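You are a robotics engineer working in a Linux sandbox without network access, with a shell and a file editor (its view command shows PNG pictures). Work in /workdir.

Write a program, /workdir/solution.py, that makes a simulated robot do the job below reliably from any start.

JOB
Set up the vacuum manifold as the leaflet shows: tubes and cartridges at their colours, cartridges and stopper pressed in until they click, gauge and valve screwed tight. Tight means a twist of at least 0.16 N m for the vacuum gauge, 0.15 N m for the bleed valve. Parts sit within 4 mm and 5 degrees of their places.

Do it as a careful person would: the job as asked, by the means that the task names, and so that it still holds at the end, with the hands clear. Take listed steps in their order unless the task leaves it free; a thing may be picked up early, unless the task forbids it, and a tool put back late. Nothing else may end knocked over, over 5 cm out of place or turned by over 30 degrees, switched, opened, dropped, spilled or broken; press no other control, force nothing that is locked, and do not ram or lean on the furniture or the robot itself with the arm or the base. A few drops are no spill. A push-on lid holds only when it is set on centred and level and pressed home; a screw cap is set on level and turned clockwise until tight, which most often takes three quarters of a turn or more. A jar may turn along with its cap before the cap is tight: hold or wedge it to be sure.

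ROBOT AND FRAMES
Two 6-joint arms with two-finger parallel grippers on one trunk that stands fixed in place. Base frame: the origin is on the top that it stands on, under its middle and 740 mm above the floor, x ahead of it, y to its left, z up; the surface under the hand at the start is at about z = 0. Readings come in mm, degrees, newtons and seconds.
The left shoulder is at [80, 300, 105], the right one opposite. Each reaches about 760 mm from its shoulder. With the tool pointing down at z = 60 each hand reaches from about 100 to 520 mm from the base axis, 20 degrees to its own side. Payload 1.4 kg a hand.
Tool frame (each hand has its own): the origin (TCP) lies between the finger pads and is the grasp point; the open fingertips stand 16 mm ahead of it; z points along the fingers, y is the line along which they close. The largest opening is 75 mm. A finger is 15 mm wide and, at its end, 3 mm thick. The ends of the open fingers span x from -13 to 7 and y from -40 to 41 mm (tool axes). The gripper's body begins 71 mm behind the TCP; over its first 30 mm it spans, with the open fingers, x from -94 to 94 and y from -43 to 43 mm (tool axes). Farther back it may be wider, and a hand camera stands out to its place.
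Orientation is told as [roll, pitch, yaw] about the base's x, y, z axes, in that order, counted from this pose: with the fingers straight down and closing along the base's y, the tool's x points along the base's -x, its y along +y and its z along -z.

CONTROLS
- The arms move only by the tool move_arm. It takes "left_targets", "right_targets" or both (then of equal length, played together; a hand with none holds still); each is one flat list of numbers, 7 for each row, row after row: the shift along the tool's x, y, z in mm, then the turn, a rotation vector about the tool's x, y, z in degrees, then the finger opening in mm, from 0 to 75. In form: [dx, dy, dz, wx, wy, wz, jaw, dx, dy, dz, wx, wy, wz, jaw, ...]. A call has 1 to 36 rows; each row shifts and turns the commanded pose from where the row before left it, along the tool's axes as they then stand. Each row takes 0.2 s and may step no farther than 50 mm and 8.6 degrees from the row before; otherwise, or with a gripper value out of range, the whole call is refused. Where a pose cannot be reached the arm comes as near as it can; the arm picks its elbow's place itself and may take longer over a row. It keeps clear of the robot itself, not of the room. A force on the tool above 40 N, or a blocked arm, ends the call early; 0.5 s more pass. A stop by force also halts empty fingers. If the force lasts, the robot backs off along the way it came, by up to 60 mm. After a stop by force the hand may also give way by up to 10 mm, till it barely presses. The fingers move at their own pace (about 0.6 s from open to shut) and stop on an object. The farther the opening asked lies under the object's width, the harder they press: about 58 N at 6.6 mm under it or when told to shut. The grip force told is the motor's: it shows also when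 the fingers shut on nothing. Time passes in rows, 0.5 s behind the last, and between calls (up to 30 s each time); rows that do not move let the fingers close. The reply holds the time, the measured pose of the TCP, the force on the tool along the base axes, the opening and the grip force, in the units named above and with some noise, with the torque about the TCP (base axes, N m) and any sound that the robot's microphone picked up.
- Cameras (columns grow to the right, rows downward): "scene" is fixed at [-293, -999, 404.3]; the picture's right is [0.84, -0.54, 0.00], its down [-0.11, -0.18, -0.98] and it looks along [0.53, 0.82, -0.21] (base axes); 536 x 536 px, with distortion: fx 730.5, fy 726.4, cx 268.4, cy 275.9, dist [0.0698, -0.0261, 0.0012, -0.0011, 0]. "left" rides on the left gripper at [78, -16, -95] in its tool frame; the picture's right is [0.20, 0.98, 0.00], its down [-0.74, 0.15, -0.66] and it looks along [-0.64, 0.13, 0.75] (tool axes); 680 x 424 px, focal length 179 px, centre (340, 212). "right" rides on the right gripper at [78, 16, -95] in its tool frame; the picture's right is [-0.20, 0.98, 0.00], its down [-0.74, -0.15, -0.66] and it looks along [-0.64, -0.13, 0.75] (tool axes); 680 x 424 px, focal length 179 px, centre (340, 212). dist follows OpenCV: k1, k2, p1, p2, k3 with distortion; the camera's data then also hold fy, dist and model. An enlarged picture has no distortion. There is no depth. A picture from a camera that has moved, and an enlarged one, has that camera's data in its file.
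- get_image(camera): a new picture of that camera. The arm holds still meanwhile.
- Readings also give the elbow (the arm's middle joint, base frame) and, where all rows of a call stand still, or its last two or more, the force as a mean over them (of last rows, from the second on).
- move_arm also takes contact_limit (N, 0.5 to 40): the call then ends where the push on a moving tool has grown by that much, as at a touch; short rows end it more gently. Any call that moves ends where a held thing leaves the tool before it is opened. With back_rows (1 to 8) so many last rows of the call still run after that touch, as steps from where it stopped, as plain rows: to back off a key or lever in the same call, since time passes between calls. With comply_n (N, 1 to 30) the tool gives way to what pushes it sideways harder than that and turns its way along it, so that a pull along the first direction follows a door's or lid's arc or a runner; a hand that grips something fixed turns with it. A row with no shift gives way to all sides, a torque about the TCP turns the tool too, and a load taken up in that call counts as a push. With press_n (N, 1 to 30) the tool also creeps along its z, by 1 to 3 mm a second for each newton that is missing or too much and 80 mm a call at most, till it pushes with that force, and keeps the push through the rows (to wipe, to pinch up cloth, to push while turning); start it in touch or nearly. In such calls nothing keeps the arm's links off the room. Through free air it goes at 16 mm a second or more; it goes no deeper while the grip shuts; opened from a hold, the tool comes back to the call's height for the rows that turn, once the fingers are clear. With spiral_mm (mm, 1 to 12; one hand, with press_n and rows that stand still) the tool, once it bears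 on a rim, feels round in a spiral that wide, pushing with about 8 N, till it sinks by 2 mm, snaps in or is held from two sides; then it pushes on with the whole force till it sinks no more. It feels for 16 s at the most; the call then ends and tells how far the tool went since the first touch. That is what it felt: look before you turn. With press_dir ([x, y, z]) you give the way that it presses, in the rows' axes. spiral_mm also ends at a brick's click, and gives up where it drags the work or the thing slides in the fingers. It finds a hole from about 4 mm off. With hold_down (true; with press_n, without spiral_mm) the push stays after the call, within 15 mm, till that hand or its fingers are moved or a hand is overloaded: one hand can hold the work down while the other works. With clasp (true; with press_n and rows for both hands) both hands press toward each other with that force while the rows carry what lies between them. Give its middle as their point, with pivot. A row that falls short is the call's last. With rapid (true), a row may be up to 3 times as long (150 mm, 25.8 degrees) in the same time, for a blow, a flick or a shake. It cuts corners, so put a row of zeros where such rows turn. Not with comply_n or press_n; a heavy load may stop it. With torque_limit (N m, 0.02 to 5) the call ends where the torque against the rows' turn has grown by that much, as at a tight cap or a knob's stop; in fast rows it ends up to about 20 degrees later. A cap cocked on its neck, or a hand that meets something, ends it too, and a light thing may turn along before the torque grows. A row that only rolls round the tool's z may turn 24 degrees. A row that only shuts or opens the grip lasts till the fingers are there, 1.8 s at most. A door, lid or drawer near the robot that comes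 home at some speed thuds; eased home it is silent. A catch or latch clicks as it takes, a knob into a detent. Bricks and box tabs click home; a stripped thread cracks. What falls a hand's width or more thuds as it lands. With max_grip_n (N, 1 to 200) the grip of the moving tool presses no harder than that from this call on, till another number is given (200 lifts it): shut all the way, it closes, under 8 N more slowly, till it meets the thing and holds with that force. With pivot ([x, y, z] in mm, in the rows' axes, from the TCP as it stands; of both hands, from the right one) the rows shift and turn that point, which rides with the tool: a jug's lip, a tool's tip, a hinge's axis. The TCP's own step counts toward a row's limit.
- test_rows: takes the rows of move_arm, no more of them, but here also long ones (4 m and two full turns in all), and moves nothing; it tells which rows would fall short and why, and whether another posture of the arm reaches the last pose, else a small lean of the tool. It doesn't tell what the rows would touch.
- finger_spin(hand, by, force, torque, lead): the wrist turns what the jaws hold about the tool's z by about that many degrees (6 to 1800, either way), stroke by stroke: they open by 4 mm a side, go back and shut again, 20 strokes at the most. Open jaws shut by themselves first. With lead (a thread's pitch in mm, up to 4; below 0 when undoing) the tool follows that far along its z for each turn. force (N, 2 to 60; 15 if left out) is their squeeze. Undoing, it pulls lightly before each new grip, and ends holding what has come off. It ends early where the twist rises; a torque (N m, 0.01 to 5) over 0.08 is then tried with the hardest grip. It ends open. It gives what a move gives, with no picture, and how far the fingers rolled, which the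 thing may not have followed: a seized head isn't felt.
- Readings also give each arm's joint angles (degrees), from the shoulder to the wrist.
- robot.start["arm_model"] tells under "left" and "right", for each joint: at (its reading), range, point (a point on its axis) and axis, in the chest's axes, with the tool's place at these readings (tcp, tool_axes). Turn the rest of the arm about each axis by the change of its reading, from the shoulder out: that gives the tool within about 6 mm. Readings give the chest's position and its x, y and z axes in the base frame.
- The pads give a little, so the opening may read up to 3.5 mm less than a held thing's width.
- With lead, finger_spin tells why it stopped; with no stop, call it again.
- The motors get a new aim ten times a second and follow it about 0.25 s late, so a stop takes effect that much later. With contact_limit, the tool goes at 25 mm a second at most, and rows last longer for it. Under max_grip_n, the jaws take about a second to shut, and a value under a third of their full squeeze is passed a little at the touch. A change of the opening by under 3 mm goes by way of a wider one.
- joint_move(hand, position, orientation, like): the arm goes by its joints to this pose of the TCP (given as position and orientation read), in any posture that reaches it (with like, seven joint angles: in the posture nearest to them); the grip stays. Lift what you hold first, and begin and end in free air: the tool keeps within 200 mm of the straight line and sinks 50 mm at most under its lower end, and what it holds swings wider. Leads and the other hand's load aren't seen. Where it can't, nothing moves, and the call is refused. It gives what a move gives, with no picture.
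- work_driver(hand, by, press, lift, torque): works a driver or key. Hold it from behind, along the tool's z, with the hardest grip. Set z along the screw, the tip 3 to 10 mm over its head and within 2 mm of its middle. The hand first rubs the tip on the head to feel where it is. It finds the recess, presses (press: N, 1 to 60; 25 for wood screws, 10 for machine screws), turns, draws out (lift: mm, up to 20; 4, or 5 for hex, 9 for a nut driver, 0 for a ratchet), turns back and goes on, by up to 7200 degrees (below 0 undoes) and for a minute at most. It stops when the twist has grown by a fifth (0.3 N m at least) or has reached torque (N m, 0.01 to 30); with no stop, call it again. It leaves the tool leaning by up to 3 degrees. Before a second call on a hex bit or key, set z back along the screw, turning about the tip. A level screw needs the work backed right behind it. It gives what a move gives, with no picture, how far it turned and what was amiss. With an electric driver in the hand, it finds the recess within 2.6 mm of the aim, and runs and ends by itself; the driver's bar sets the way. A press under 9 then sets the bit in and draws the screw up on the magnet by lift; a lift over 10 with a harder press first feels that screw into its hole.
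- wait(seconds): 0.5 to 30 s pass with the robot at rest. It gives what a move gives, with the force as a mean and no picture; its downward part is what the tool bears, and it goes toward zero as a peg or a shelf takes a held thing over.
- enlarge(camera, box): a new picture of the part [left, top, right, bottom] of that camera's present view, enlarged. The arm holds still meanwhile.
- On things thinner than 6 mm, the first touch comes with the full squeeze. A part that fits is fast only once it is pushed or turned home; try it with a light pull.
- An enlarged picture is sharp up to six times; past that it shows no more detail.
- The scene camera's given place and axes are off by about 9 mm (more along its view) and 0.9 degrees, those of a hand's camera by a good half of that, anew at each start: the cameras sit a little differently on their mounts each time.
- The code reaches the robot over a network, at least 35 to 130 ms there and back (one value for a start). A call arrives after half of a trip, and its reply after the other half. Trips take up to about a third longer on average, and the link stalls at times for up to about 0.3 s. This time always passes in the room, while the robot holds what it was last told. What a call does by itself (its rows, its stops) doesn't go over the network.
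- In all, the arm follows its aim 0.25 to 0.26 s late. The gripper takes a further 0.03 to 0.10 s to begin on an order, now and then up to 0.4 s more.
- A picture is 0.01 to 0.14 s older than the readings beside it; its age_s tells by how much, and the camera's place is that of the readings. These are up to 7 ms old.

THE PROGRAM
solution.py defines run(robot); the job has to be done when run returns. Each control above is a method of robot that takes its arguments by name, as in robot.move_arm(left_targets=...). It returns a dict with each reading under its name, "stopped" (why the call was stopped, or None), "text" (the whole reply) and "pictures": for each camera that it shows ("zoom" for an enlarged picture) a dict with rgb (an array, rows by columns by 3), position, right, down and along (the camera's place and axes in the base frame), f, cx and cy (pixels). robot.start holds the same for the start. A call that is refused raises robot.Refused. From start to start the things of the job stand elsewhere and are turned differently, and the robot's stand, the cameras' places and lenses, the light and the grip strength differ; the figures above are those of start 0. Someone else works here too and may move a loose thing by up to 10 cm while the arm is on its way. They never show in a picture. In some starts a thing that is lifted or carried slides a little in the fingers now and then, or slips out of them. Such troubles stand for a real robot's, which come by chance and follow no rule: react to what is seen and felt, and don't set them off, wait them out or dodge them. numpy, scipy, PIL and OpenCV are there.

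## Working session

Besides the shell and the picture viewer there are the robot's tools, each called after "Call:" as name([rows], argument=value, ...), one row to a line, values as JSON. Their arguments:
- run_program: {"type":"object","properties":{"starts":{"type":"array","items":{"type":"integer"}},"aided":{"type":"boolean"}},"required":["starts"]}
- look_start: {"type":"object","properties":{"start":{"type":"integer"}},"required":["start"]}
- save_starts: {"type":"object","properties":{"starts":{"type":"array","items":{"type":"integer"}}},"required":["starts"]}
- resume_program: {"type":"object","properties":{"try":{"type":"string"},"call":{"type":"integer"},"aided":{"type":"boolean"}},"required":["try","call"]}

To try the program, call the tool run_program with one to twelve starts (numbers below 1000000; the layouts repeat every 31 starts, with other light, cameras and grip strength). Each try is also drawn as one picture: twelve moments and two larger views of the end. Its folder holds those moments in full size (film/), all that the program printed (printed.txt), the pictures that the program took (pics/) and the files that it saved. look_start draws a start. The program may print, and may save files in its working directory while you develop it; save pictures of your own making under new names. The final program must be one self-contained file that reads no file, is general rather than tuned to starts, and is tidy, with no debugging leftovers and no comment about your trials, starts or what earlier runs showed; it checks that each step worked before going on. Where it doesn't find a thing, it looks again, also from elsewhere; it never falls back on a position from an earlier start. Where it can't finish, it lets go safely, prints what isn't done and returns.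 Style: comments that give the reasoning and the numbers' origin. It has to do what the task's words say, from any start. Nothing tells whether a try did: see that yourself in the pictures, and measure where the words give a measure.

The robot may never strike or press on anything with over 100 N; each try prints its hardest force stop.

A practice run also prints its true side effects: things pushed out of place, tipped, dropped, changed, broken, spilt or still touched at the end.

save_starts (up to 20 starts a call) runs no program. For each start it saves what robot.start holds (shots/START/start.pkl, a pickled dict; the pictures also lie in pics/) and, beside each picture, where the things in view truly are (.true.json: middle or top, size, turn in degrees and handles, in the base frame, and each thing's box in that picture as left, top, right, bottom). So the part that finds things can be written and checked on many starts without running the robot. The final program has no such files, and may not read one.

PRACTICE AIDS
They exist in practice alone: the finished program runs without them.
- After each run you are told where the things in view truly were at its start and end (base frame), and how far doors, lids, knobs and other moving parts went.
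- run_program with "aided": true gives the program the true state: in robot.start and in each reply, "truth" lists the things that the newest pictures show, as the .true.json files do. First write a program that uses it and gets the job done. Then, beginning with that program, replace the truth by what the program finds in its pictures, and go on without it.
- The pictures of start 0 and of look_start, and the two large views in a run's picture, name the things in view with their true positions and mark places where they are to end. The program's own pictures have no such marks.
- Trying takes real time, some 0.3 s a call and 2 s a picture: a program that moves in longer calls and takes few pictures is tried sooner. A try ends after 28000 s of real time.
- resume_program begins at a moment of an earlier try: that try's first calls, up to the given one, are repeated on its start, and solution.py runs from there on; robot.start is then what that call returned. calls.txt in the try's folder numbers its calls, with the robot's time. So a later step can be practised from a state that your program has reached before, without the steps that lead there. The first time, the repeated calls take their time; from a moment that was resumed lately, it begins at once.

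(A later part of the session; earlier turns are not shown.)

View /tmp/w/m.png

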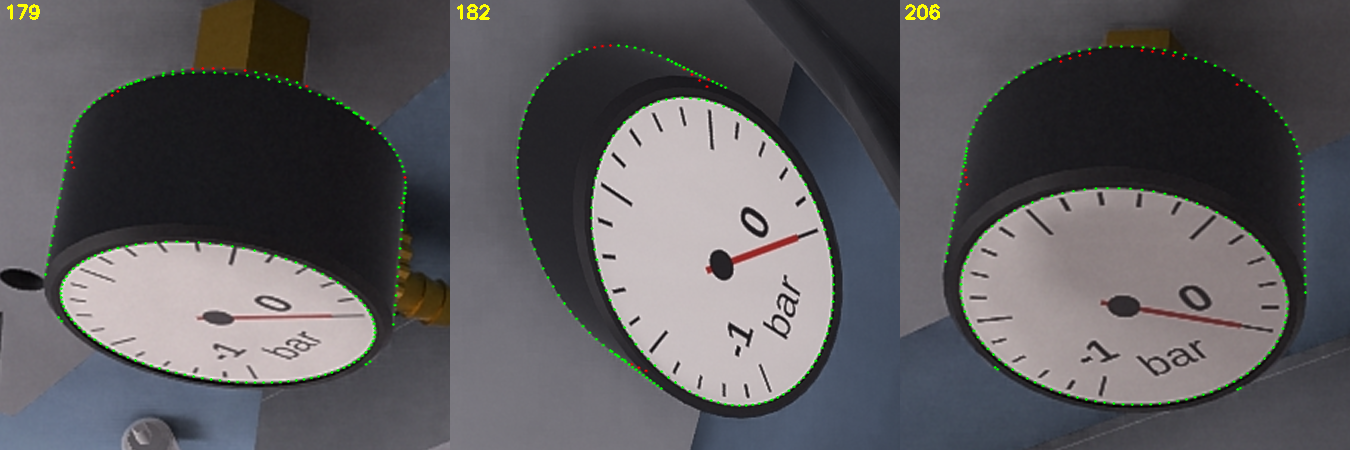

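```bash
cd /workdir; wc -l src/*.py; cat src/j_job.py
```

```text
   220 src/a_geo.py
   319 src/b_vision.py
   189 src/c_parts.py
   101 src/d_calib.py
   199 src/e_room.py
   355 src/f_arm.py
   676 src/g_find.py
   262 src/h_plan.py
   452 src/j_job.py
   116 src/y_dev.py
    51 src/z_dev.py
  2940 total
# ---------------------------------------------------------------------------------------------
# The job

STEPS = (("rack",), ("tube",), ("lid",), ("gauge", "valve"), ("stopcock", "stopper"), ("cartridge",))
PATIENCE = 14  # how often one thing may be taken up
# Squeeze (N) for the thin-walled parts; all else takes the full one.
SQUEEZE = {"tube": 20, "cartridge": 30}
# The pads slip at a twist of about squeeze times radius: with these, at 0.45 N m, so no thread is overloaded.
SCREW_SQUEEZE = {"valve": 37, "gauge": 24}
TIGHT = 0.27  # N m: the 0.16 that the job asks for, and 0.11 for the joints' friction in the reading
# Where a tip is tried, in mm from where its hole shows: there twice, then around it.
AIMS = [(0, 0), (0, 0), (1.4, 0), (-1.4, 0), (0, 1.4), (0, -1.4)]


class Job:
    def __init__(self, robot):
        self.room, self.calibration = Room(), Calibration()
        self.arms = [Arm(robot, name, self.room, self.calibration) for name in ("left", "right")]
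        self.arms[0].other, self.arms[1].other = self.arms[1], self.arms[0]
        self.finder = Finder(self.arms, self.room, self.calibration)
        self.goes = collections.Counter()

    def prepare(self):
        """Draws the arms in, measures the cameras on their mounts and finds everything."""
        for arm in self.arms:
            arm.jaw = 75.0
            arm.travel(PARK)
            for change in (0, 25, -25):
                if change:
                    arm.travel(PARK + (0, 0, 0, -12, change, change))
                if arm.find_fingers():
                    break
        self.finder.find_all()
        self.choose_asides()

    def choose_asides(self):
        """Each arm waits swung outward, as far as the walls leave it room."""
        for arm in self.arms:
            options = PARK + np.outer((-65, -50, -35, -20, 0), (1, 0, 0, 0, 0, 0))
            gaps = arm.clearance(forward(arm.side, options), 75)
            arm.aside = options[np.minimum(gaps, ROOMY + 10).argmax()]

    # Where things belong

    def goals(self, thing):
        if thing.kind in ("rack", "lid"):  # the tank stands across the robot's view, its -y to the front
            tank, z = self.room.one("tank"), TANK_FLOOR if thing.kind == "rack" else TANK_TOP - LID_LIP
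            return [Place(tank.pose @ slide(0, 0, z), tank, TANK_TOP - z, final=True)]
        # Where the fingers cannot go down into the tank, a tube slides the last bit through the rack.
        return [Place(slide(0, 0, up) @ pose, seat, depth - up, ANY_SPIN, up / 6, True)
                for seat, pose, depth in self.finder.sockets(thing.kind, thing.colour) if self.room.vacant(pose, thing)
                for up in ((1.5, 8, 16, 26) if thing.kind == "tube" else (0,))]

    def socket(self, thing):
        """The goal in which a part already stands, if any."""
        if thing.seat is not None and thing.seat.kind in ("rack", "lid"):
            return next((p for p in self.goals(thing) if norm(thing.pose[:3, 3] - p.pose[:3, 3]) < 8), None)
        return None

    def stopovers(self, thing):
        holes = [] if thing.kind in LANDMARKS else self.finder.holes(thing.kind)
        return stopovers(thing, self.room, holes, self.arms[0].random)

    def plan(self, thing):
        """The next carry of a thing: (arm, grip, tool pose, place). A lying cartridge always takes two."""
        socket, best = self.socket(thing), None
        for tries, enough in ((0, 12), (1, 22), (4, 0)):
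            option = plan(self.arms, thing, [socket] if socket else self.goals(thing), lambda: self.stopovers(thing), tries)
            best = option if best is None or option[0] < best[0] else best
            if best[0] < enough + 7 * (thing.kind == "cartridge") or thing.seat is not None or thing.kind in LANDMARKS:
                break
        if best[1] is None:
            thing.tried.append((0, GRIPS[thing.kind][0]))  # other things first: they may be in the way
            raise Trouble(f"no grip takes the {thing.name}")
        return best[1:]

    def askew(self, stopcock):
        """By how much a standing stopcock has to be turned for its lever to face the labels."""
        return wrap(heading(stopcock.seat.pose[:3, 0]) - heading(stopcock.pose[:3, 0]))

    # Taking and leaving

    def pick(self, arm, thing, grip, tool):
        """Takes hold of a thing."""
        if abs(arm.other.posture - arm.other.aside).max() > 5:
            arm.other.travel(arm.other.aside)
        thing.tried.append((arm.side, grip))
        arm.jaw = grip.opening
        arm.travel(tool @ slide(-STANDOFF * grip.way))
        before, fresh, thing.fresh = thing.middle, thing.fresh, False
        if not self.finder.check(arm, thing) and not fresh:
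            raise Lost(thing, "does not show at its place")
        if norm(thing.middle - before) > 9:
            raise Trouble(f"the {thing.name} has moved")
        tools = resting(thing, thing.pose).poses() @ grip.tool
        tool = tools[distance(tools, tool)[1].argmin()]
        flipped = thing.kind == "stopcock" and (tool @ grip.pose)[:3, 1] @ thing.pose[:3, 1] < 0
        pose = tool @ grip.pose @ turn(Z, 180 * flipped)
        tool = slide(0, 0, max(0, 1.0 - arm.lowest(tool, grip.opening))) @ tool
        arm.creep([tool @ slide(-back * grip.way) for back in (30, 20, 12, 6)])
        miss = arm.step(tool)
        if miss[2] > 2 and arm.lowest(tool, grip.opening) < 6:  # the table is a little higher than it seemed
            tool, pose = slide(0, 0, miss[2] + 0.5) @ np.array([tool, pose])
            miss = arm.step(tool)
        if norm(miss) > 3.5:
            raise Trouble(f"something holds the {arm.name} hand back")
        arm.jaws(0, max_grip_n=SQUEEZE.get(thing.kind, 200 if grip.width else 30))
        say("   closed", arm.width, "of", grip.width, "grip", arm.squeeze)  #dbg
        if not (grip.width - 4.5 < arm.width < grip.width + 2 if grip.width else arm.width > 2.5):
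            arm.jaws(grip.opening)
            raise Lost(thing, "was missed by the fingers")
        arm.held, arm.choice, arm.closed = thing, grip, min(arm.width, grip.width + 5)
        arm.grip = inv(tool) @ pose
        arm.grips = [arm.grip]

    def lift(self, arm):
        thing = arm.held
        depth, thing.seat, thing.depth, thing.landmark = thing.depth, None, 0.0, None
        arm.line(slide(0, 0, depth + LIFT) @ arm.tool, 10.0)
        self.finder.check_grip(arm)

    def bring(self, arm, place):
        """Takes the held thing to above a place. Returns the pose that it is to have there."""
        thing = arm.held
        costs = rate(arm, thing, place, [arm.choice.at(arm.grip)])[0]
        if not np.isfinite(costs.min()):
            costs = rate(arm, thing, place, [arm.choice])[0]
        if thing.kind == "stopcock" and place.final:  # spares some turning afterwards
            costs += 1.5 * (place.spins != 0) + abs(wrap(place.spins)) / 60
        pose, seat = place.poses()[costs.argmin()], place.seat
        arm.travel(slide(0, 0, place.depth + LIFT) @ pose @ inv(arm.grip))
        self.finder.check_grip(arm)
        if seat is not None and seat.kind != "tank":
            relative = inv(seat.pose) @ pose
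            if not self.finder.check_large(arm, seat, 4):
                say("   seat unseen")  #dbg
            pose = seat.pose @ relative
        return pose

    def leave(self, arm, thing, place, pose):
        """Lets go, draws the fingers back and makes sure that the thing stands or lies as it should."""
        arm.held = None
        arm.jaws(arm.choice.opening)
        arm.line(arm.tool @ slide(-STANDOFF * arm.choice.way))
        thing.seat, thing.depth, thing.tried = place.seat, place.depth, []
        if thing.kind in LANDMARKS:
            thing.pose = levelled(thing.pose, pose[2, 3])
        elif thing.kind == "tube" and place.final:
            thing.pose = self.goals(thing)[0].pose @ slide(0, 0, -1.5)
        elif place.seat is not None:
            thing.pose = pose
        thing.done = place.final and thing.kind != "stopcock"
        if place.seat is not None and place.seat.kind == "tank":
            return self.check_seating(arm, thing, pose)
        if not self.finder.check(arm, thing):
            raise Lost(thing, "does not show where it was left")
        say("   left", thing.name, thing.pose[:3, 3] - pose[:3, 3])  #dbg

    def check_seating(self, arm, thing, pose):
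        """The rack or the lid is in if no corner is more than 3.5 mm too high: on the rim it would be 6 or more."""
        fit = self.finder.check_large(arm, thing)
        if not fit:
            raise Lost(thing, "does not show where it was left")
        offsets = put(inv(pose) @ fit.pose, corners((-100, -45, 0), (100, 45, 0)))
        say("   seating", offsets.mean(0), offsets[::2, 2])  #dbg
        thing.done = offsets[:, 2].max() < 3.5 and norm(offsets.mean(0)[:2]) < 5

    # Putting in

    def lay(self, arm, pose):
        """Sets the held thing down on the table."""
        arm.creep([slide(0, 0, height) @ pose @ inv(arm.grip) for height in (10, 6)])
        for height in (3, 0.3):
            if arm.step(slide(0, 0, height) @ pose @ inv(arm.grip))[2] > 2:
                break

    def sink(self, arm, pose, top, bottom):
        """Lowers the held thing from one height above its pose to another. Returns whether nothing stopped it."""
        heights = [top - 4, top - 9] + list(np.arange(top - 16, bottom, -16))
        for height in [h for h in heights if h > bottom + 1] + [bottom]:
            lag = arm.step(slide(0, 0, height) @ pose @ inv(arm.grip))[2]
            if lag > 4.5 and not self.wiggle(arm, pose, height + lag - 4.5):
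                return False
        return True

    def wiggle(self, arm, pose, height):
        """Circles and twists a thing that has caught on a rim, bearing lightly on it. Returns whether it went in."""
        phase = np.linspace(0, 4 * np.pi, 21)
        radius = 2.5 * np.sin(phase / 4)
        twist = np.sin(1.5 * phase) * (1 if arm.held.kind in LANDMARKS else 7)
        poses = slide(np.c_[radius * np.cos(phase), radius * np.sin(phase), 0 * phase + height]) @ pose @ turn(Z, twist)
        arm.send(arm.as_read(poses @ inv(arm.grip)) @ arm.bias)
        say("   wiggled", arm.held.pose[:3, 3] - pose[:3, 3] - height * Z)  #dbg
        return arm.held.pose[2, 3] - pose[2, 3] - height < 2.2

    def press_home(self, arm, pose):
        """Pushes ever harder, and no further than to the click. Returns whether it clicked."""
        for height, force in ((3, 0), (0, 0), (-1, 2.5), (-1, 5), (-1, 7.5), (-1, 10)):
            if arm.clicked or norm(arm.push(slide(0, 0, height) @ pose @ inv(arm.grip), force)[:2]) > 4.5:
                break
        if arm.clicked:
            arm.step(pose @ inv(arm.grip))
        return arm.clicked

    def insert(self, arm, place, pose):
        """Puts the held part into a hole. Returns its pose there.

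        A picture tells well where the tip is across the sight line, and poorly where along it. So the tip
        comes down along that line: then it meets the hole whatever its distance from the camera.
        """
        thing, kind = arm.held, arm.held.kind
        mouth = place.seat.pose[2, 3] + RACK_TOP - pose[2, 3] if place.seat.kind == "rack" else place.depth
        sight = (arm.tool @ arm.eye)[:3, 3] - thing.pose[:3, 3]
        slope = unit(sight * (1, 1, 0)) * min(norm(sight[:2]) / max(sight[2], 1), 0.6) * (kind != "tube") + Z
        clicks = place.final and kind in ("stopper", "cartridge")
        bottom = 3 if clicks else 1.5 if place.final and kind in THREADS else 0  # a thread begins 3 mm up
        arm.clicked = False

        def tool_at(height, aim):
            return slide(mouth * Z + height * slope) @ aim @ inv(arm.grip)

        for k, offset in enumerate(AIMS):
            if k or mouth < place.depth:
                arm.line(slide(0, 0, mouth + 17) @ pose @ inv(arm.grip), 10.0)
            arm.creep([tool_at(height, pose) for height in (12, 7.5)])
            seen = self.finder.take_aim(arm, place.seat, pose)
            aim = slide(*offset, 0) @ seen
            arm.creep([tool_at(height, aim) for height in (4.5, 2)])
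            arm.step(tool_at(-1, aim))
            if (kind == "cartridge" and clicks or self.sink(arm, aim, mouth, bottom)) and (
                    not clicks or self.press_home(arm, aim)):
                return seen
            say("   BLOCKED")  #dbg
        arm.line(slide(0, 0, place.depth + LIFT) @ pose @ inv(arm.grip), 10.0)
        raise Trouble(f"the {thing.name} does not go into its hole")

    def ease_in(self, arm, place, pose):
        """Brings the rack or the lid into the tank's mouth, which leaves it only a millimetre or two.

        Its near corner dips in first, well inside; then it is drawn against both walls and levelled.
        """
        signs = np.sign(put(inv(pose), arm_base(arm.side))[:2])
        corner = np.r_[signs * (100, 41), 0]

        def tool_at(inward, depth, lean):
            tilt = turn(X, -signs[1] * 5 * lean, corner) @ turn(Y, signs[0] * 2 * lean, corner)
            return pose @ slide(*(-signs * inward), place.depth - depth) @ tilt @ inv(arm.grip)

        for inward in (5, 8, 3):
            arm.creep([tool_at(inward, depth, 1) for depth in (-10, -6, -2)])
            for args in ((inward, 3.5, 1), (-5, 3.5, 1), (-5, 4, 0.5), (-4, 4.5, 0)):
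                arm.step(tool_at(*args))
            if arm.held.kind == "lid":
                if arm.step(tool_at(0, place.depth + 2, 0))[2] < 4:
                    return
            elif arm.step(tool_at(-2, 11, 0))[2] < 4.5 and self.sink(arm, pose, place.depth - 11, 0):
                return
            say("   BLOCKED")  #dbg
            arm.line(tool_at(0, -LIFT, 0), 10.0)
            self.finder.check_grip(arm)
        raise Trouble(f"the {arm.held.name} does not go into the tank")

    # Turning

    def screw(self, arm, pose):
        """Turns the held gauge or valve clockwise, stroke by stroke, until it is tight.

        Within the arms' reach the fingers can hardly ever point straight down at the lid, so the wrist's
        own roll is of no use: the whole hand swings round the thread.
        """
        thing, bias = arm.held, arm.bias
        _, last, first = arcs(arm, thing, pose, [arm.choice.at(arm.grip)])[0]
        first, last, turned = max(first, 0), min(last, 0), 0
        say("   arc", first, last)  #dbg
        if first - last < 25:
            raise Trouble(f"there is no room to turn the {thing.name}")
        arm.swing(pose, first, 1.5)
        while turned < 2200:  # twice the thread's three turns
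            arm.held, arm.jaw, arm.bias = thing, 0.0, bias
            # The fingers take hold 2 mm up, and so bear on the thread with some 3 N; more if it does not take.
            height = 0 if turned < 1300 else -3
            stopped = arm.swing(pose, last, height, torque_limit=0.24, max_grip_n=SCREW_SQUEEZE[thing.kind])["stopped"]
            turned += max(first - arm.spin(pose), 30)
            say("   stroke", round(turned), "Tz", arm.torque[2], "F", arm.force, thing.pose[:3, 3] - pose[:3, 3], arm.width, arm.squeeze)  #dbg
            tight = False
            if stopped and arm.spin(pose) > last + 8:  # a stop takes the load off: the twist is built up again
                arm.swing(pose, max(last, arm.spin(pose) - 15), height, still=3)
                tight = arm.torque[2] > TIGHT
                say("   confirm Tz", arm.torque[2])  #dbg
            arm.held, arm.jaw = None, min(75.0, arm.choice.opening + 5)
            arm.swing(pose, 0 if tight else first, 2)
            if tight:
                return
            if turned < 250:  # not yet held by its thread, it must not be pushed askew
                arm.creep([slide(0, 0, 2) @ pose @ turn(Z, first) @ inv(arm.grip)] * 2)
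        thing.pose, thing.seat, thing.depth = pose, self.room.one("lid"), 10.0
        raise Lost(thing, "does not get tight")

    def face_front(self, thing, place):
        """Turns a stopcock in its port, as far toward the front as one stroke goes."""
        wanted = self.askew(thing)
        options = [(cost + abs(wanted - np.clip(wanted, least, most)) / 12 + 2 * ((arm.side, grip) in thing.tried),
                    arm, grip, least, most) for arm in self.arms
                   for grip, (cost, least, most) in zip(TWIST_GRIPS, arcs(arm, thing, thing.pose, TWIST_GRIPS))]
        cost, arm, grip, least, most = min(options, key=lambda option: option[0])
        say("twist", round(wanted), arm.name, grip.slant, grip.width, least, most, round(cost, 1))  #dbg
        if not np.isfinite(cost):
            raise Trouble("no grip turns the stopcock")
        self.pick(arm, thing, grip, thing.pose @ inv(grip.pose))
        pose = levelled(thing.pose, thing.pose[2, 3])
        angle = np.clip(self.askew(thing), least - 3, most + 3)
        arm.swing(pose, angle, 0)
        if abs(angle - arm.spin(pose)) > 0.8:
            arm.swing(pose, 2 * angle - arm.spin(pose), 0)
        self.leave(arm, thing, place, pose @ turn(Z, arm.spin(pose)))

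    # The whole

    def deliver(self, arm, place):
        """Takes the held thing to a place and leaves it there."""
        thing, pose = arm.held, self.bring(arm, place)
        if place.seat is None:
            self.lay(arm, pose)
        elif place.seat.kind == "tank":
            self.ease_in(arm, place, pose)
        else:
            pose = self.insert(arm, place, pose)
        if place.final and thing.kind in THREADS:
            self.screw(arm, pose)
        self.leave(arm, thing, place, pose)

    def advance(self, thing):
        """Takes a thing one step nearer to being done."""
        socket = self.socket(thing)
        if socket and thing.kind in ("tube", "stopcock"):
            thing.done = thing.kind == "tube" or abs(self.askew(thing)) < 2.5
            say("   askew", round(self.askew(thing), 1))  #dbg
            return thing.done or self.face_front(thing, socket)
        arm, grip, tool, place = self.plan(thing)
        self.pick(arm, thing, grip, tool)
        if socket and place.final:  # it only has to be made fast
            pose = frame(thing.pose[:3, :3], socket.pose[:3, 3])
            if thing.kind in THREADS:
                self.screw(arm, pose)
            else:
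                arm.clicked = False
                if not self.press_home(arm, pose):
                    arm.step(pose @ inv(arm.grip))
            return self.leave(arm, thing, place, pose)
        self.lift(arm)
        self.deliver(arm, place)

    def put_down(self, arm):
        """Leaves the held thing at the handiest free place."""
        thing, grip = arm.held, arm.choice.at(arm.grip)
        if thing.seat is not None:  # it has not been lifted
            return self.leave(arm, thing, Place(thing.pose, thing.seat, thing.depth), thing.pose)
        if arm.clearance(arm.tool[None], arm.width, arm.load)[0] < 8:
            arm.line(slide(0, 0, 25) @ arm.tool, 10.0)
        places = sorted(self.stopovers(thing), key=lambda place: rate(arm, thing, place, [grip], False).min())
        for place in places[:40]:
            if np.isfinite(rate(arm, thing, place, [grip]).min()):
                tried = thing.tried
                self.deliver(arm, place)
                thing.tried = tried
                return
        raise Trouble(f"there is no place to put the {thing.name} down")

    def recover(self, trouble):
        """Frees the hands and finds again what was lost."""
        for _ in range(4):
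            say("TROUBLE", trouble)  #dbg
            print(DEV["calls"], trouble)  #dbg
            try:
                for arm in self.arms:
                    if arm.held is not None:
                        self.put_down(arm)
                    else:
                        arm.retreat()
                if isinstance(trouble, Lost):
                    self.finder.refind(trouble.thing, trouble.dropped)
                return
            except Trouble as further:
                trouble = further if isinstance(further, Lost) or not isinstance(trouble, Lost) else trouble
        raise trouble

    def complete(self, kinds):
        """Does one step of the leaflet: first what is begun, then what stands upright, last what gave trouble."""
        while True:
            things = [t for t in self.room.things if t.kind in kinds and not t.done]
            if not things:
                break
            thing = min(things, key=lambda t: (not self.socket(t), len(t.tried), t.seat is None))
            self.goes[thing.name] += 1 / (5 if thing.kind == "stopcock" else 1)
            if self.goes[thing.name] > PATIENCE:
                raise Trouble(f"the {thing.name} does not get into its place")
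            try:
                self.advance(thing)
            except Trouble as trouble:
                if DEV["skip"](self, thing, trouble): continue  #dbg
                self.recover(trouble)
            DEV["mark"](self, thing)  #dbg
        if any(kind in kinds for kind, _ in self.finder.missing()):
            raise Trouble("a part was not found")

    def review(self):
        """Looks at each part on the lid once more. What is not as it should be counts as not done."""
        lid = self.room.one("lid")
        arm = self.finder.nearest_arm(lid.middle)
        self.finder.look_at(arm, put(lid.pose, corners((-100, -30, LID_TOP), (100, 30, 110))), 260, along=unit(X - Z))
        for thing in [t for t in self.room.things if t.seat is lid]:
            if not self.finder.check(arm, thing):
                self.recover(Lost(thing, "does not show at its place"))
            say("REVIEW", thing.name, put(inv(lid.pose), thing.pose[:3, 3]), angle_between(thing.pose[:3, 2], Z).round(1), round(self.askew(thing), 1) if thing.kind == "stopcock" and thing.seat else "")  #dbg

    def undone(self):
        """Names of all that is not done."""
        return ([t.name for t in self.room.things if not t.done and any(t.kind in kinds for kinds in STEPS)]
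                + [" ".join(filter(None, key[::-1])) + " (not found)" for key in self.finder.missing()]
                + [kind + " (not found)" for kind in LANDMARKS if self.room.one(kind) is None])

    def assemble(self):
        if not all(map(self.room.one, ("tank", "rack", "lid"))):
            raise Trouble("the manifold was not found")
        for _ in range(3):
            for kinds in STEPS:
                self.complete(kinds)
            self.review()
            if all(t.done for kinds in STEPS for t in self.room.things if t.kind in kinds):
                return

    def withdraw(self):
        """Leaves both hands empty and away from the work."""
        for arm in self.arms:
            try:
                if arm.held is not None:
                    self.put_down(arm)
                arm.retreat()
                arm.travel(arm.aside)
            except Trouble as trouble:
                print("while withdrawing:", trouble)


def run(robot):
    job = Job(robot)
    try:
        job.prepare()
        job.assemble()
    except (Trouble, robot.Refused) as trouble:
        print("stopped:", trouble)
    job.withdraw()
    print("not done: " + ", ".join(job.undone()) if job.undone() else "the manifold is set up")
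```

```bash
cd /workdir; cat src/f_arm.py
```

```text
# ---------------------------------------------------------------------------------------------
# An arm: its readings, its pictures and its moves

PARK = vec(-10, -30, 95, 70, 90, 0)  # drawn in and high, over the robot's own foot
JOINT_REACH = vec(6, 6, 6, 4.5, 3.5, 2.5)  # about how many mm the hand moves for a degree of each joint
STIFFNESS = vec(80, 80, 80, 10, 10, 10)  # of the joints, N m per radian
ROOMY = 20.0  # clearance on the way: the arm trails its command and cuts corners by about 10 mm
OVERHEAD = 112.0  # a loose thing may be where it was not seen; the tallest, a tube in its stand, has 104 mm


class Trouble(Exception):
    """A step did not go as it should."""


class Lost(Trouble):
    """A thing is not where it should be."""

    def __init__(self, thing, why, dropped=False):
        super().__init__(f"the {thing.name} {why}")
        self.thing, self.dropped = thing, dropped


class Arm:
    def __init__(self, robot, name, room, calibration):
        self.robot, self.name, self.room, self.calibration = robot, name, room, calibration
        self.side, self.other = (1 if name == "left" else -1), None
        self.clicked = False  # whether a click has been heard since this was last cleared
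        self.take(robot.start)
        self.command, self.bias, self.jaw = self.read, EYE, min(75.0, self.width)
        self.adrift = False  # after a stop, the commanded pose is known only roughly
        self.aside = PARK  # where it waits while the other arm works
        self.held = self.choice = None  # the thing in the hand, and the grip that was chosen for it
        self.grip, self.grips = None, []  # its pose in the tool frame, and the single measures of that
        self.closed = 0.0  # the opening at which the fingers met it
        self.mount = self.eye = nominal_camera(self.side)  # the camera's pose in the tool frame: as told, as measured
        self.random = np.random.default_rng(0)
        # The gripper's grey body fills the bottom of each picture and tells the camera's colour cast.
        grey = robot.start["pictures"][name]["rgb"][340:415, 305:375].reshape(-1, 3).mean(0) + 1
        self.gains = grey.mean() / grey

    def take(self, reply):
        angles = Rotation.from_euler("xyz", reply[self.name + "_orientation"], degrees=True)
        self.read = frame(angles.as_matrix(), reply[self.name + "_position"]) @ TOOL_DOWN
        self.q = np.delete(reply[self.name + "_joint angles"], 2)
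        self.width, self.squeeze = reply[self.name + "_width"], reply[self.name + "_grasp_force"]
        self.clicked |= any("snap" in line or "click" in line for line in reply["text"].splitlines() if "heard" in line)
        self.force, self.torque = (np.array(reply[self.name + k]) for k in ("_contact_force", "_ft_torque"))

    @property
    def tip(self):
        """From the tool frame that the readings go by to that of the real fingers."""
        return self.mount @ exp6(self.calibration.terms[self.side][MOUNT]) @ inv(self.eye)

    @property
    def tool(self):
        """Where the fingers truly are."""
        return correction(self.side, self.calibration.terms[self.side], self.q) @ self.read @ self.tip

    @property
    def posture(self):
        """The joint angles that truly go with that pose."""
        q = inverse(self.side, self.tool)
        return self.q if np.isnan(q).any() else q

    def as_read(self, poses):
        """What the readings will be when the fingers are at these poses."""
        read = wanted = poses @ inv(self.tip)
        for _ in range(2):
            q = inverse(self.side, read)
            q = np.where(np.isnan(q), vec(0, 70, 16, 40, 90, 0), q)
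            read = inv(correction(self.side, self.calibration.terms[self.side], q)) @ wanted
        return read

    # Pictures

    def develop(self, picture):
        shot = Shot(picture, self.gains)
        shot.side, shot.q = self.side, self.q
        shot.read[:3, 3] = put(self.read, self.mount[:3, 3])  # the place that comes with it is a little off
        shot.screens = [hull(put(inv(self.eye), piece)) for piece in hand_pieces(self.width)]
        shot.cam = self.calibration.camera(self.side, shot.q, shot.read)
        self.log(shot, picture)  #dbg
        return shot

    def robot_mask(self, shot):
        """Where the robot itself shows in a picture."""
        bulk = TRUNK + arm_bulk(self.side, self.q, 0)[:2] + arm_bulk(-self.side, self.other.q, 0)[:6]
        pieces = [put(self.tool, piece) for piece in hand_pieces(self.width + 4)]
        pieces.append(put(self.tool, corners((-96, -50, -110), (14, 50, -50))))
        return silhouette(shot, pieces + [put(place, corners(-half, half)) for place, half, _ in bulk],
                          int(shot.f / 25))

    def picture(self, box=None):
        if box is None:
            return self.develop(self.robot.get_image(camera=self.name)["pictures"][self.name])
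        return self.develop(self.robot.enlarge(camera=self.name, box=[int(v) for v in box])["pictures"]["zoom"])

    def pixels(self, points):
        """Where points fall in the plain picture, and which are in front of the camera."""
        local = put(inv(self.tool @ self.eye), points)
        return (340, 212) + 179.3 * local[:, :2] / np.maximum(local[:, 2:], 1), local[:, 2] > 20

    def zoom(self, points, slack=8.0):
        """The largest picture, up to 4 px a mm, that holds the points with some mm of slack around them."""
        points = np.asarray(points, float)
        least = max(1 / 6, 179.3 / 4 / max(60, np.median(put(inv(self.tool @ self.eye), points)[:, 2])))
        uv, ahead = self.pixels((points[:, None] + slack * np.vstack([np.eye(3), -np.eye(3)])).reshape(-1, 3))
        uv = np.clip(uv[ahead] if ahead.any() else uv, 0, (680, 424))
        full = vec(680, 424)
        size = np.floor(full * np.clip((np.ptp(uv, axis=0) / full).max(), least, 1))
        corner = np.clip(np.rint((uv.min(0) + uv.max(0) - size) / 2), 0, full - size)
        return self.picture([*corner, *(corner + size)])

    def find_fingers(self):
        """Measures where the camera sits relative to the open fingers. Returns whether it worked."""
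        shot, model = self.picture((204, 127, 476, 297)), finger_model(self.side)
        shot.cam, shot.screens = EYE, []
        tries = sorted((shifted(model, shot, slide(0, 0, z), 55) for z in range(-18, 19, 3)), key=lambda t: -t[0])
        fit = max((refine(model, [shot], pose, EYE, sigmas(6, 6, 7, 0.2, 0.2, 0.3)) for _, pose in tries[:3]),
                  key=lambda f: f.good)
        say(self.name, "fingers", round(fit.good, 2), fit.pose[:3, 3].round(1))  #dbg
        if fit.good > 0.75:
            self.eye = nominal_camera(self.side) @ inv(fit.pose)
        return fit.good > 0.75

    # Clearance and paths

    def clearance(self, poses, opening, load=None, ignore=(), q=None, alone=False):
        """Least clearance of the arm at each tool pose, with load: points that it carries.

        Alone, it reckons with the other arm standing aside.
        """
        q = np.nan_to_num(inverse(self.side, poses)) if q is None else q
        frames = links(self.side, q)
        points, radii = hand_balls(self.side, opening)
        if load is not None:
            points, radii = np.vstack([points, load]), np.r_[radii, np.zeros(len(load))]
        hand = put(poses, points)
        own = bulk_distance((hand @ frames[1][:, :3, :3] + inv(frames[1])[:, None, :3, 3]).reshape(-1, 3),
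                            np.tile(radii, len(q)), [(slide(0, 0, 140), vec(34, 34, 140), 34.0)])
        arm = np.stack([put(frames[k], centre) for k, centre, _ in ARM_BALLS], 1)
        radii = np.r_[radii, [r for _, _, r in ARM_BALLS]]
        other = self.other.aside if alone else self.other.posture
        extra = TRUNK + FEET + arm_bulk(-self.side, other, self.other.width)
        gaps = self.room.distance(np.concatenate([hand, arm], 1).reshape(-1, 3), np.tile(radii, len(q)),
                                  (self.held, *ignore), extra).reshape(len(q), -1)
        gaps[:, -len(ARM_BALLS)] += 2 * ROOMY  # the upper arm starts at its own column
        return np.minimum(gaps.min(1), own.reshape(len(q), -1).min(1) + 5)

    def lowest(self, poses, opening, load=None):
        """Height of the lowest point of the hand and its load."""
        points, radii = hand_balls(self.side, opening)
        low = (put(poses, points)[..., 2] - radii).min(-1)
        return low if load is None else np.minimum(low, put(poses, load)[..., 2].min(-1))

    @property
    def load(self):
        return None if self.held is None else put(self.grip, shell(self.held.model))

    def route(self, goal):
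        """Joint angles of a clear way to the goal, by a search among raised and random postures."""
        start, load = self.posture, self.load

        def length(a, b):
            return norm((a - b) * JOINT_REACH, axis=-1)

        def room_at(q):
            poses = forward(self.side, q)
            gaps = np.minimum(self.clearance(poses, self.width, load, q=q), ROOMY + 3 * margin(q))
            if self.held is not None and self.held.kind in ("rack", "lid"):  # carried about level
                gaps[(poses @ self.grip)[:, 2, 2] < 0.85] = -1
            return np.c_[gaps, self.lowest(poses, self.width, load)]

        ends = room_at(np.array([start, goal]))
        ends -= np.c_[(1.5, 1.5), 1.5 + 0.12 * ends[:, 1]]

        def free(q, roomy):
            """Near the ends of the way there may be as little room as at the ends themselves."""
            growth = vec(0.12, 0.25) * (roomy / ROOMY) ** 1.5
            near = [end + np.outer(length(q, at), growth) for end, at in zip(ends, (start, goal))]
            return (room_at(q) >= np.minimum(np.minimum(*near), (roomy, OVERHEAD * roomy / ROOMY))).all(1)

        def clear(a, b, roomy):
            return free(np.linspace(a, b, 3 + int(length(a, b) / 14)), roomy).all()

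        if clear(start, goal, ROOMY):
            return np.array([start, goal])
        for roomy, count in ((ROOMY, 60), (ROOMY, 200), (0.65 * ROOMY, 300), (0.4 * ROOMY, 400)):
            nodes = self.postures(start, goal, count)
            nodes = np.vstack([start, goal, nodes[free(nodes, roomy)]])
            cost = length(nodes[:, None], nodes) + 40
            heap, reached, checks = [(0.0, 0.0, 0, 0)], {}, 0
            while heap and 1 not in reached and checks < 5 * count:
                _, spent, node, parent = heapq.heappop(heap)
                checks += node not in reached
                if node not in reached and (node == 0 or clear(nodes[parent], nodes[node], roomy)):
                    reached[node] = parent
                    for k in {1, *np.argsort(cost[node])[:25]} - set(reached):
                        heapq.heappush(heap, (spent + cost[node, k] + 1.6 * cost[k, 1] * (k != 1),
                                              spent + cost[node, k], k, node))
            if 1 in reached:
                path = [1]
                while path[-1]:
                    path.append(reached[path[-1]])
                return nodes[path[::-1]]
        raise Trouble(f"the {self.name} arm has no clear way")

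    def postures(self, start, goal, count):
        """Postures on the way between two, with the hand raised, drawn in and tilted by random amounts."""
        r = self.random.uniform(size=(6, 3 * count))
        share = np.clip(r[0] * 2 - 0.5, 0, 1)[:, None]
        poses = forward(self.side, start + share * (goal - start))
        out = unit((poses[:, :3, 3] - arm_base(self.side)) * (1, 1, 0))
        poses[:, :3, 3] += r[1, :, None] * (260 * r[2, :, None] * Z - 170 * (r[3, :, None] - 0.25) * out)
        tilt = np.cross(out, Z) * np.radians(55 * r[1] * (r[4] - 0.3))[:, None]
        poses[:, :3, :3] = Rotation.from_rotvec(tilt).as_matrix() @ poses[:, :3, :3]
        q = inverse(self.side, poses)
        # Some more lie around the parking posture, and some close around the ends.
        noise, parked, close = self.random.normal(size=q.shape), r[5] < 0.15, r[5] > 0.75
        q[parked] = (PARK + noise * (35, 15, 15, 15, 25, 40))[parked]
        q[close] = (np.where(share < 0.5, start, goal) + noise * (15 + 70 * r[1, :, None]) / JOINT_REACH)[close]
        return q[margin(q) > 4][:count]

    # Moves

    def send(self, commands, **options):
        """Plays commanded poses as rows. Returns the reply of the last call."""
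        q = inverse(self.side, np.array(commands))
        inside = np.clip(q, JOINT_LOW, JOINT_HIGH)  # the joints' errors can take a command past a limit
        commands = np.where((abs(inside - q) > 0).any(1)[:, None, None], forward(self.side, inside), commands)
        commands = np.concatenate([[self.command], commands])
        gaps, twists = distance(commands[:-1], commands[1:])
        commands = np.concatenate([between(a, b, 1 + int(max(gap / 48, twist / 8.3)))  # a row's limits
                                   for a, b, gap, twist in zip(commands, commands[1:], gaps, twists)])
        steps = log6(inv(np.concatenate([[self.command], commands[:-1]])) @ commands)
        rows = np.c_[steps[:, :3], np.degrees(steps[:, 3:]), np.full(len(steps), self.jaw)]
        for first in range(0, len(rows), 36):
            reply = self.robot.move_arm(**{self.name + "_targets": rows[first:first + 36].ravel().tolist()}, **options)
            self.take(reply)
            self.other.take(reply)
            self.command = commands[:first + 36][-1]
            self.note(reply, options)  #dbg
            if "out of reach" in reply["text"]:
                reply = {**reply, "stopped": reply["stopped"] or "out of reach"}
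            if reply["stopped"]:
                self.command, self.bias, self.adrift = self.read, EYE, True
                break
        thing = self.held
        if thing is not None:
            thing.pose = self.tool @ self.grip
            if "left the tool" in (reply["stopped"] or "") or self.width < self.closed / 2 or self.squeeze < 4:
                self.held = None
                raise Lost(thing, "slipped out of the fingers", dropped=True)
        return reply

    def follow(self, poses, speed, still=0, **options):
        """Runs along closely spaced true poses at up to speed mm a row, easing in and out."""
        commands = np.concatenate([[self.command], self.as_read(poses) @ self.bias])
        gap, twist = distance(commands[:-1], commands[1:])
        course = np.r_[0, np.cumsum(np.maximum(gap / speed, twist / min(7.0, speed / 3)) + 1e-9)]
        marks = [0.0]
        while marks[-1] < course[-1]:
            ease = 0.35 + 0.6 * min(marks[-1], course[-1] - marks[-1]) if speed > 10 else 1
            marks.append(marks[-1] + min(1, ease))
        at = np.interp(vec(*marks[1:]) * course[-1] / marks[-1], course, np.arange(len(course)))
        i = np.minimum(at.astype(int), len(commands) - 2)
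        rows = commands[i] @ exp6(log6(inv(commands[i]) @ commands[i + 1]) * (at - i)[:, None])
        return self.send(list(rows) + [rows[-1]] * still, **options)

    def line(self, goal, speed=12.0, **options):
        """Straight to a true pose."""
        start = self.tool
        return self.follow(between(start, goal, 1 + int(distance(start, goal)[0] / 25)), speed, **options)

    def travel(self, goal):
        """To a true pose or to joint angles, around everything."""
        q = goal if goal.ndim == 1 else inverse(self.side, goal)
        if margin(q) < 0:
            raise Trouble(f"the {self.name} arm cannot reach there")
        for _ in range(3):
            path = self.route(q)
            self.bias = EYE
            dense = np.vstack([np.linspace(a, b, 2 + int(abs(a - b).max() / 2))[1:] for a, b in zip(path, path[1:])])
            reply = self.follow(forward(self.side, dense), 40.0, still=2)
            if self.adrift and not reply["stopped"]:  # in free air the reading shows the command again
                say("   command off", log6(inv(self.command) @ self.read)[:3])  #dbg
                self.command, self.adrift = self.read, False
            if not reply["stopped"] and distance(self.tool, forward(self.side, q))[0] < 20:
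                return
        raise Trouble(f"the {self.name} arm was stopped on its way: {reply['stopped']}")

    def step(self, pose):
        """A short move to a true pose. Returns by how much the held thing's tip, or the tool, misses its place."""
        aim = self.as_read(pose) @ self.bias
        gap, twist = distance(self.command, aim)
        reply = self.send(between(self.command, aim, 1 + int(max(gap / 6, twist / 3))))
        if reply["stopped"]:
            raise Trouble(f"the {self.name} arm was stopped: {reply['stopped']}")
        tip = np.zeros(3) if self.held is None else self.grip[:3, 3]
        say("      step", put(self.tool, tip) - put(pose, tip))  #dbg
        return put(self.tool, tip) - put(pose, tip)

    def creep(self, poses):
        """Steps through true poses in free air. Returns the last miss.

        Friction makes the tool lag by up to 3 mm, but steadily while it goes one way: each step makes
        up for the lag that the steps before have shown.
        """
        for k, pose in enumerate(poses):
            miss = self.step(pose)
            if norm(miss) > (8 if k < 2 else 3.5):
                raise Trouble(f"something holds the {self.name} hand back")
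            self.bias = exp6(0.8 * log6(inv(self.tool) @ pose)) @ self.bias
        return miss

    def jaws(self, opening, **options):
        self.jaw = float(np.clip(opening, 0, 75))
        return self.send([self.command] * 2, **options)

    def retreat(self):
        """Draws the empty hand out of close quarters: along the fingers or upward, whichever has more room."""
        tool = self.tool
        ways = np.array([between(tool, slide(0, 0, up) @ tool @ slide(0, 0, -back), 5)
                         for up, back in ((0, 40), (20, 20), (40, 0), (0, 20))])
        gaps = self.clearance(ways.reshape(-1, 4, 4), self.width).reshape(4, 5)
        worth = np.where(margin(inverse(self.side, ways)).min(1) > 0, np.minimum(gaps, 12).sum(1) + (9, 0, 0, 0), -999)
        if self.clearance(tool[None], self.width)[0] < ROOMY and worth.max() > -999:
            self.line(ways[worth.argmax(), -1])

    def spin(self, pose):
        """By how much the hand is turned about the axis of a thing that it holds at that pose."""
        return heading((inv(pose) @ self.tool @ self.grip)[:3, 0])

    def swing(self, pose, angle, height, still=0, **options):
        """Brings the fingers to the opening last set, then turns the hand about that axis to the angle."""
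        now = self.spin(pose)
        spins = np.r_[np.linspace(now, angle, 2 + int(abs(angle - now) / 7))[1:], [angle] * still]
        rows = self.as_read(slide(0, 0, height) @ pose @ turn(Z, spins) @ inv(self.grip)) @ self.bias
        return self.send([self.command, *rows], **options)

    def braced(self, poses, force):
        """Commands with which the soft joints hold the tool at true poses while the held thing pushes down."""
        reads = self.as_read(poses) @ self.bias
        q, tip = inverse(self.side, reads), put(reads, self.grip[:3, 3])
        torques = np.stack([(np.cross(tip - f[..., :3, 3], -force * Z / 1000) * (f[..., :3, :3] @ axis)).sum(-1)
                            for f, axis in zip(links(self.side, q), joint_axes(self.side))], -1)
        return forward(self.side, q + np.degrees(torques / STIFFNESS))

    def push(self, pose, force):
        """Pushes the held thing down with about that force. Returns by how much its tip misses its place."""
        aim = self.braced(pose, force)
        gap, twist = distance(self.command, aim)
        self.send(between(self.command, aim, 1 + int(max(gap / 3, twist / 1.5))))
        say("      push", force, (self.tool @ self.grip - pose @ self.grip)[:3, 3], self.force, self.clicked)  #dbg
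        return (self.tool @ self.grip - pose @ self.grip)[:3, 3]
```

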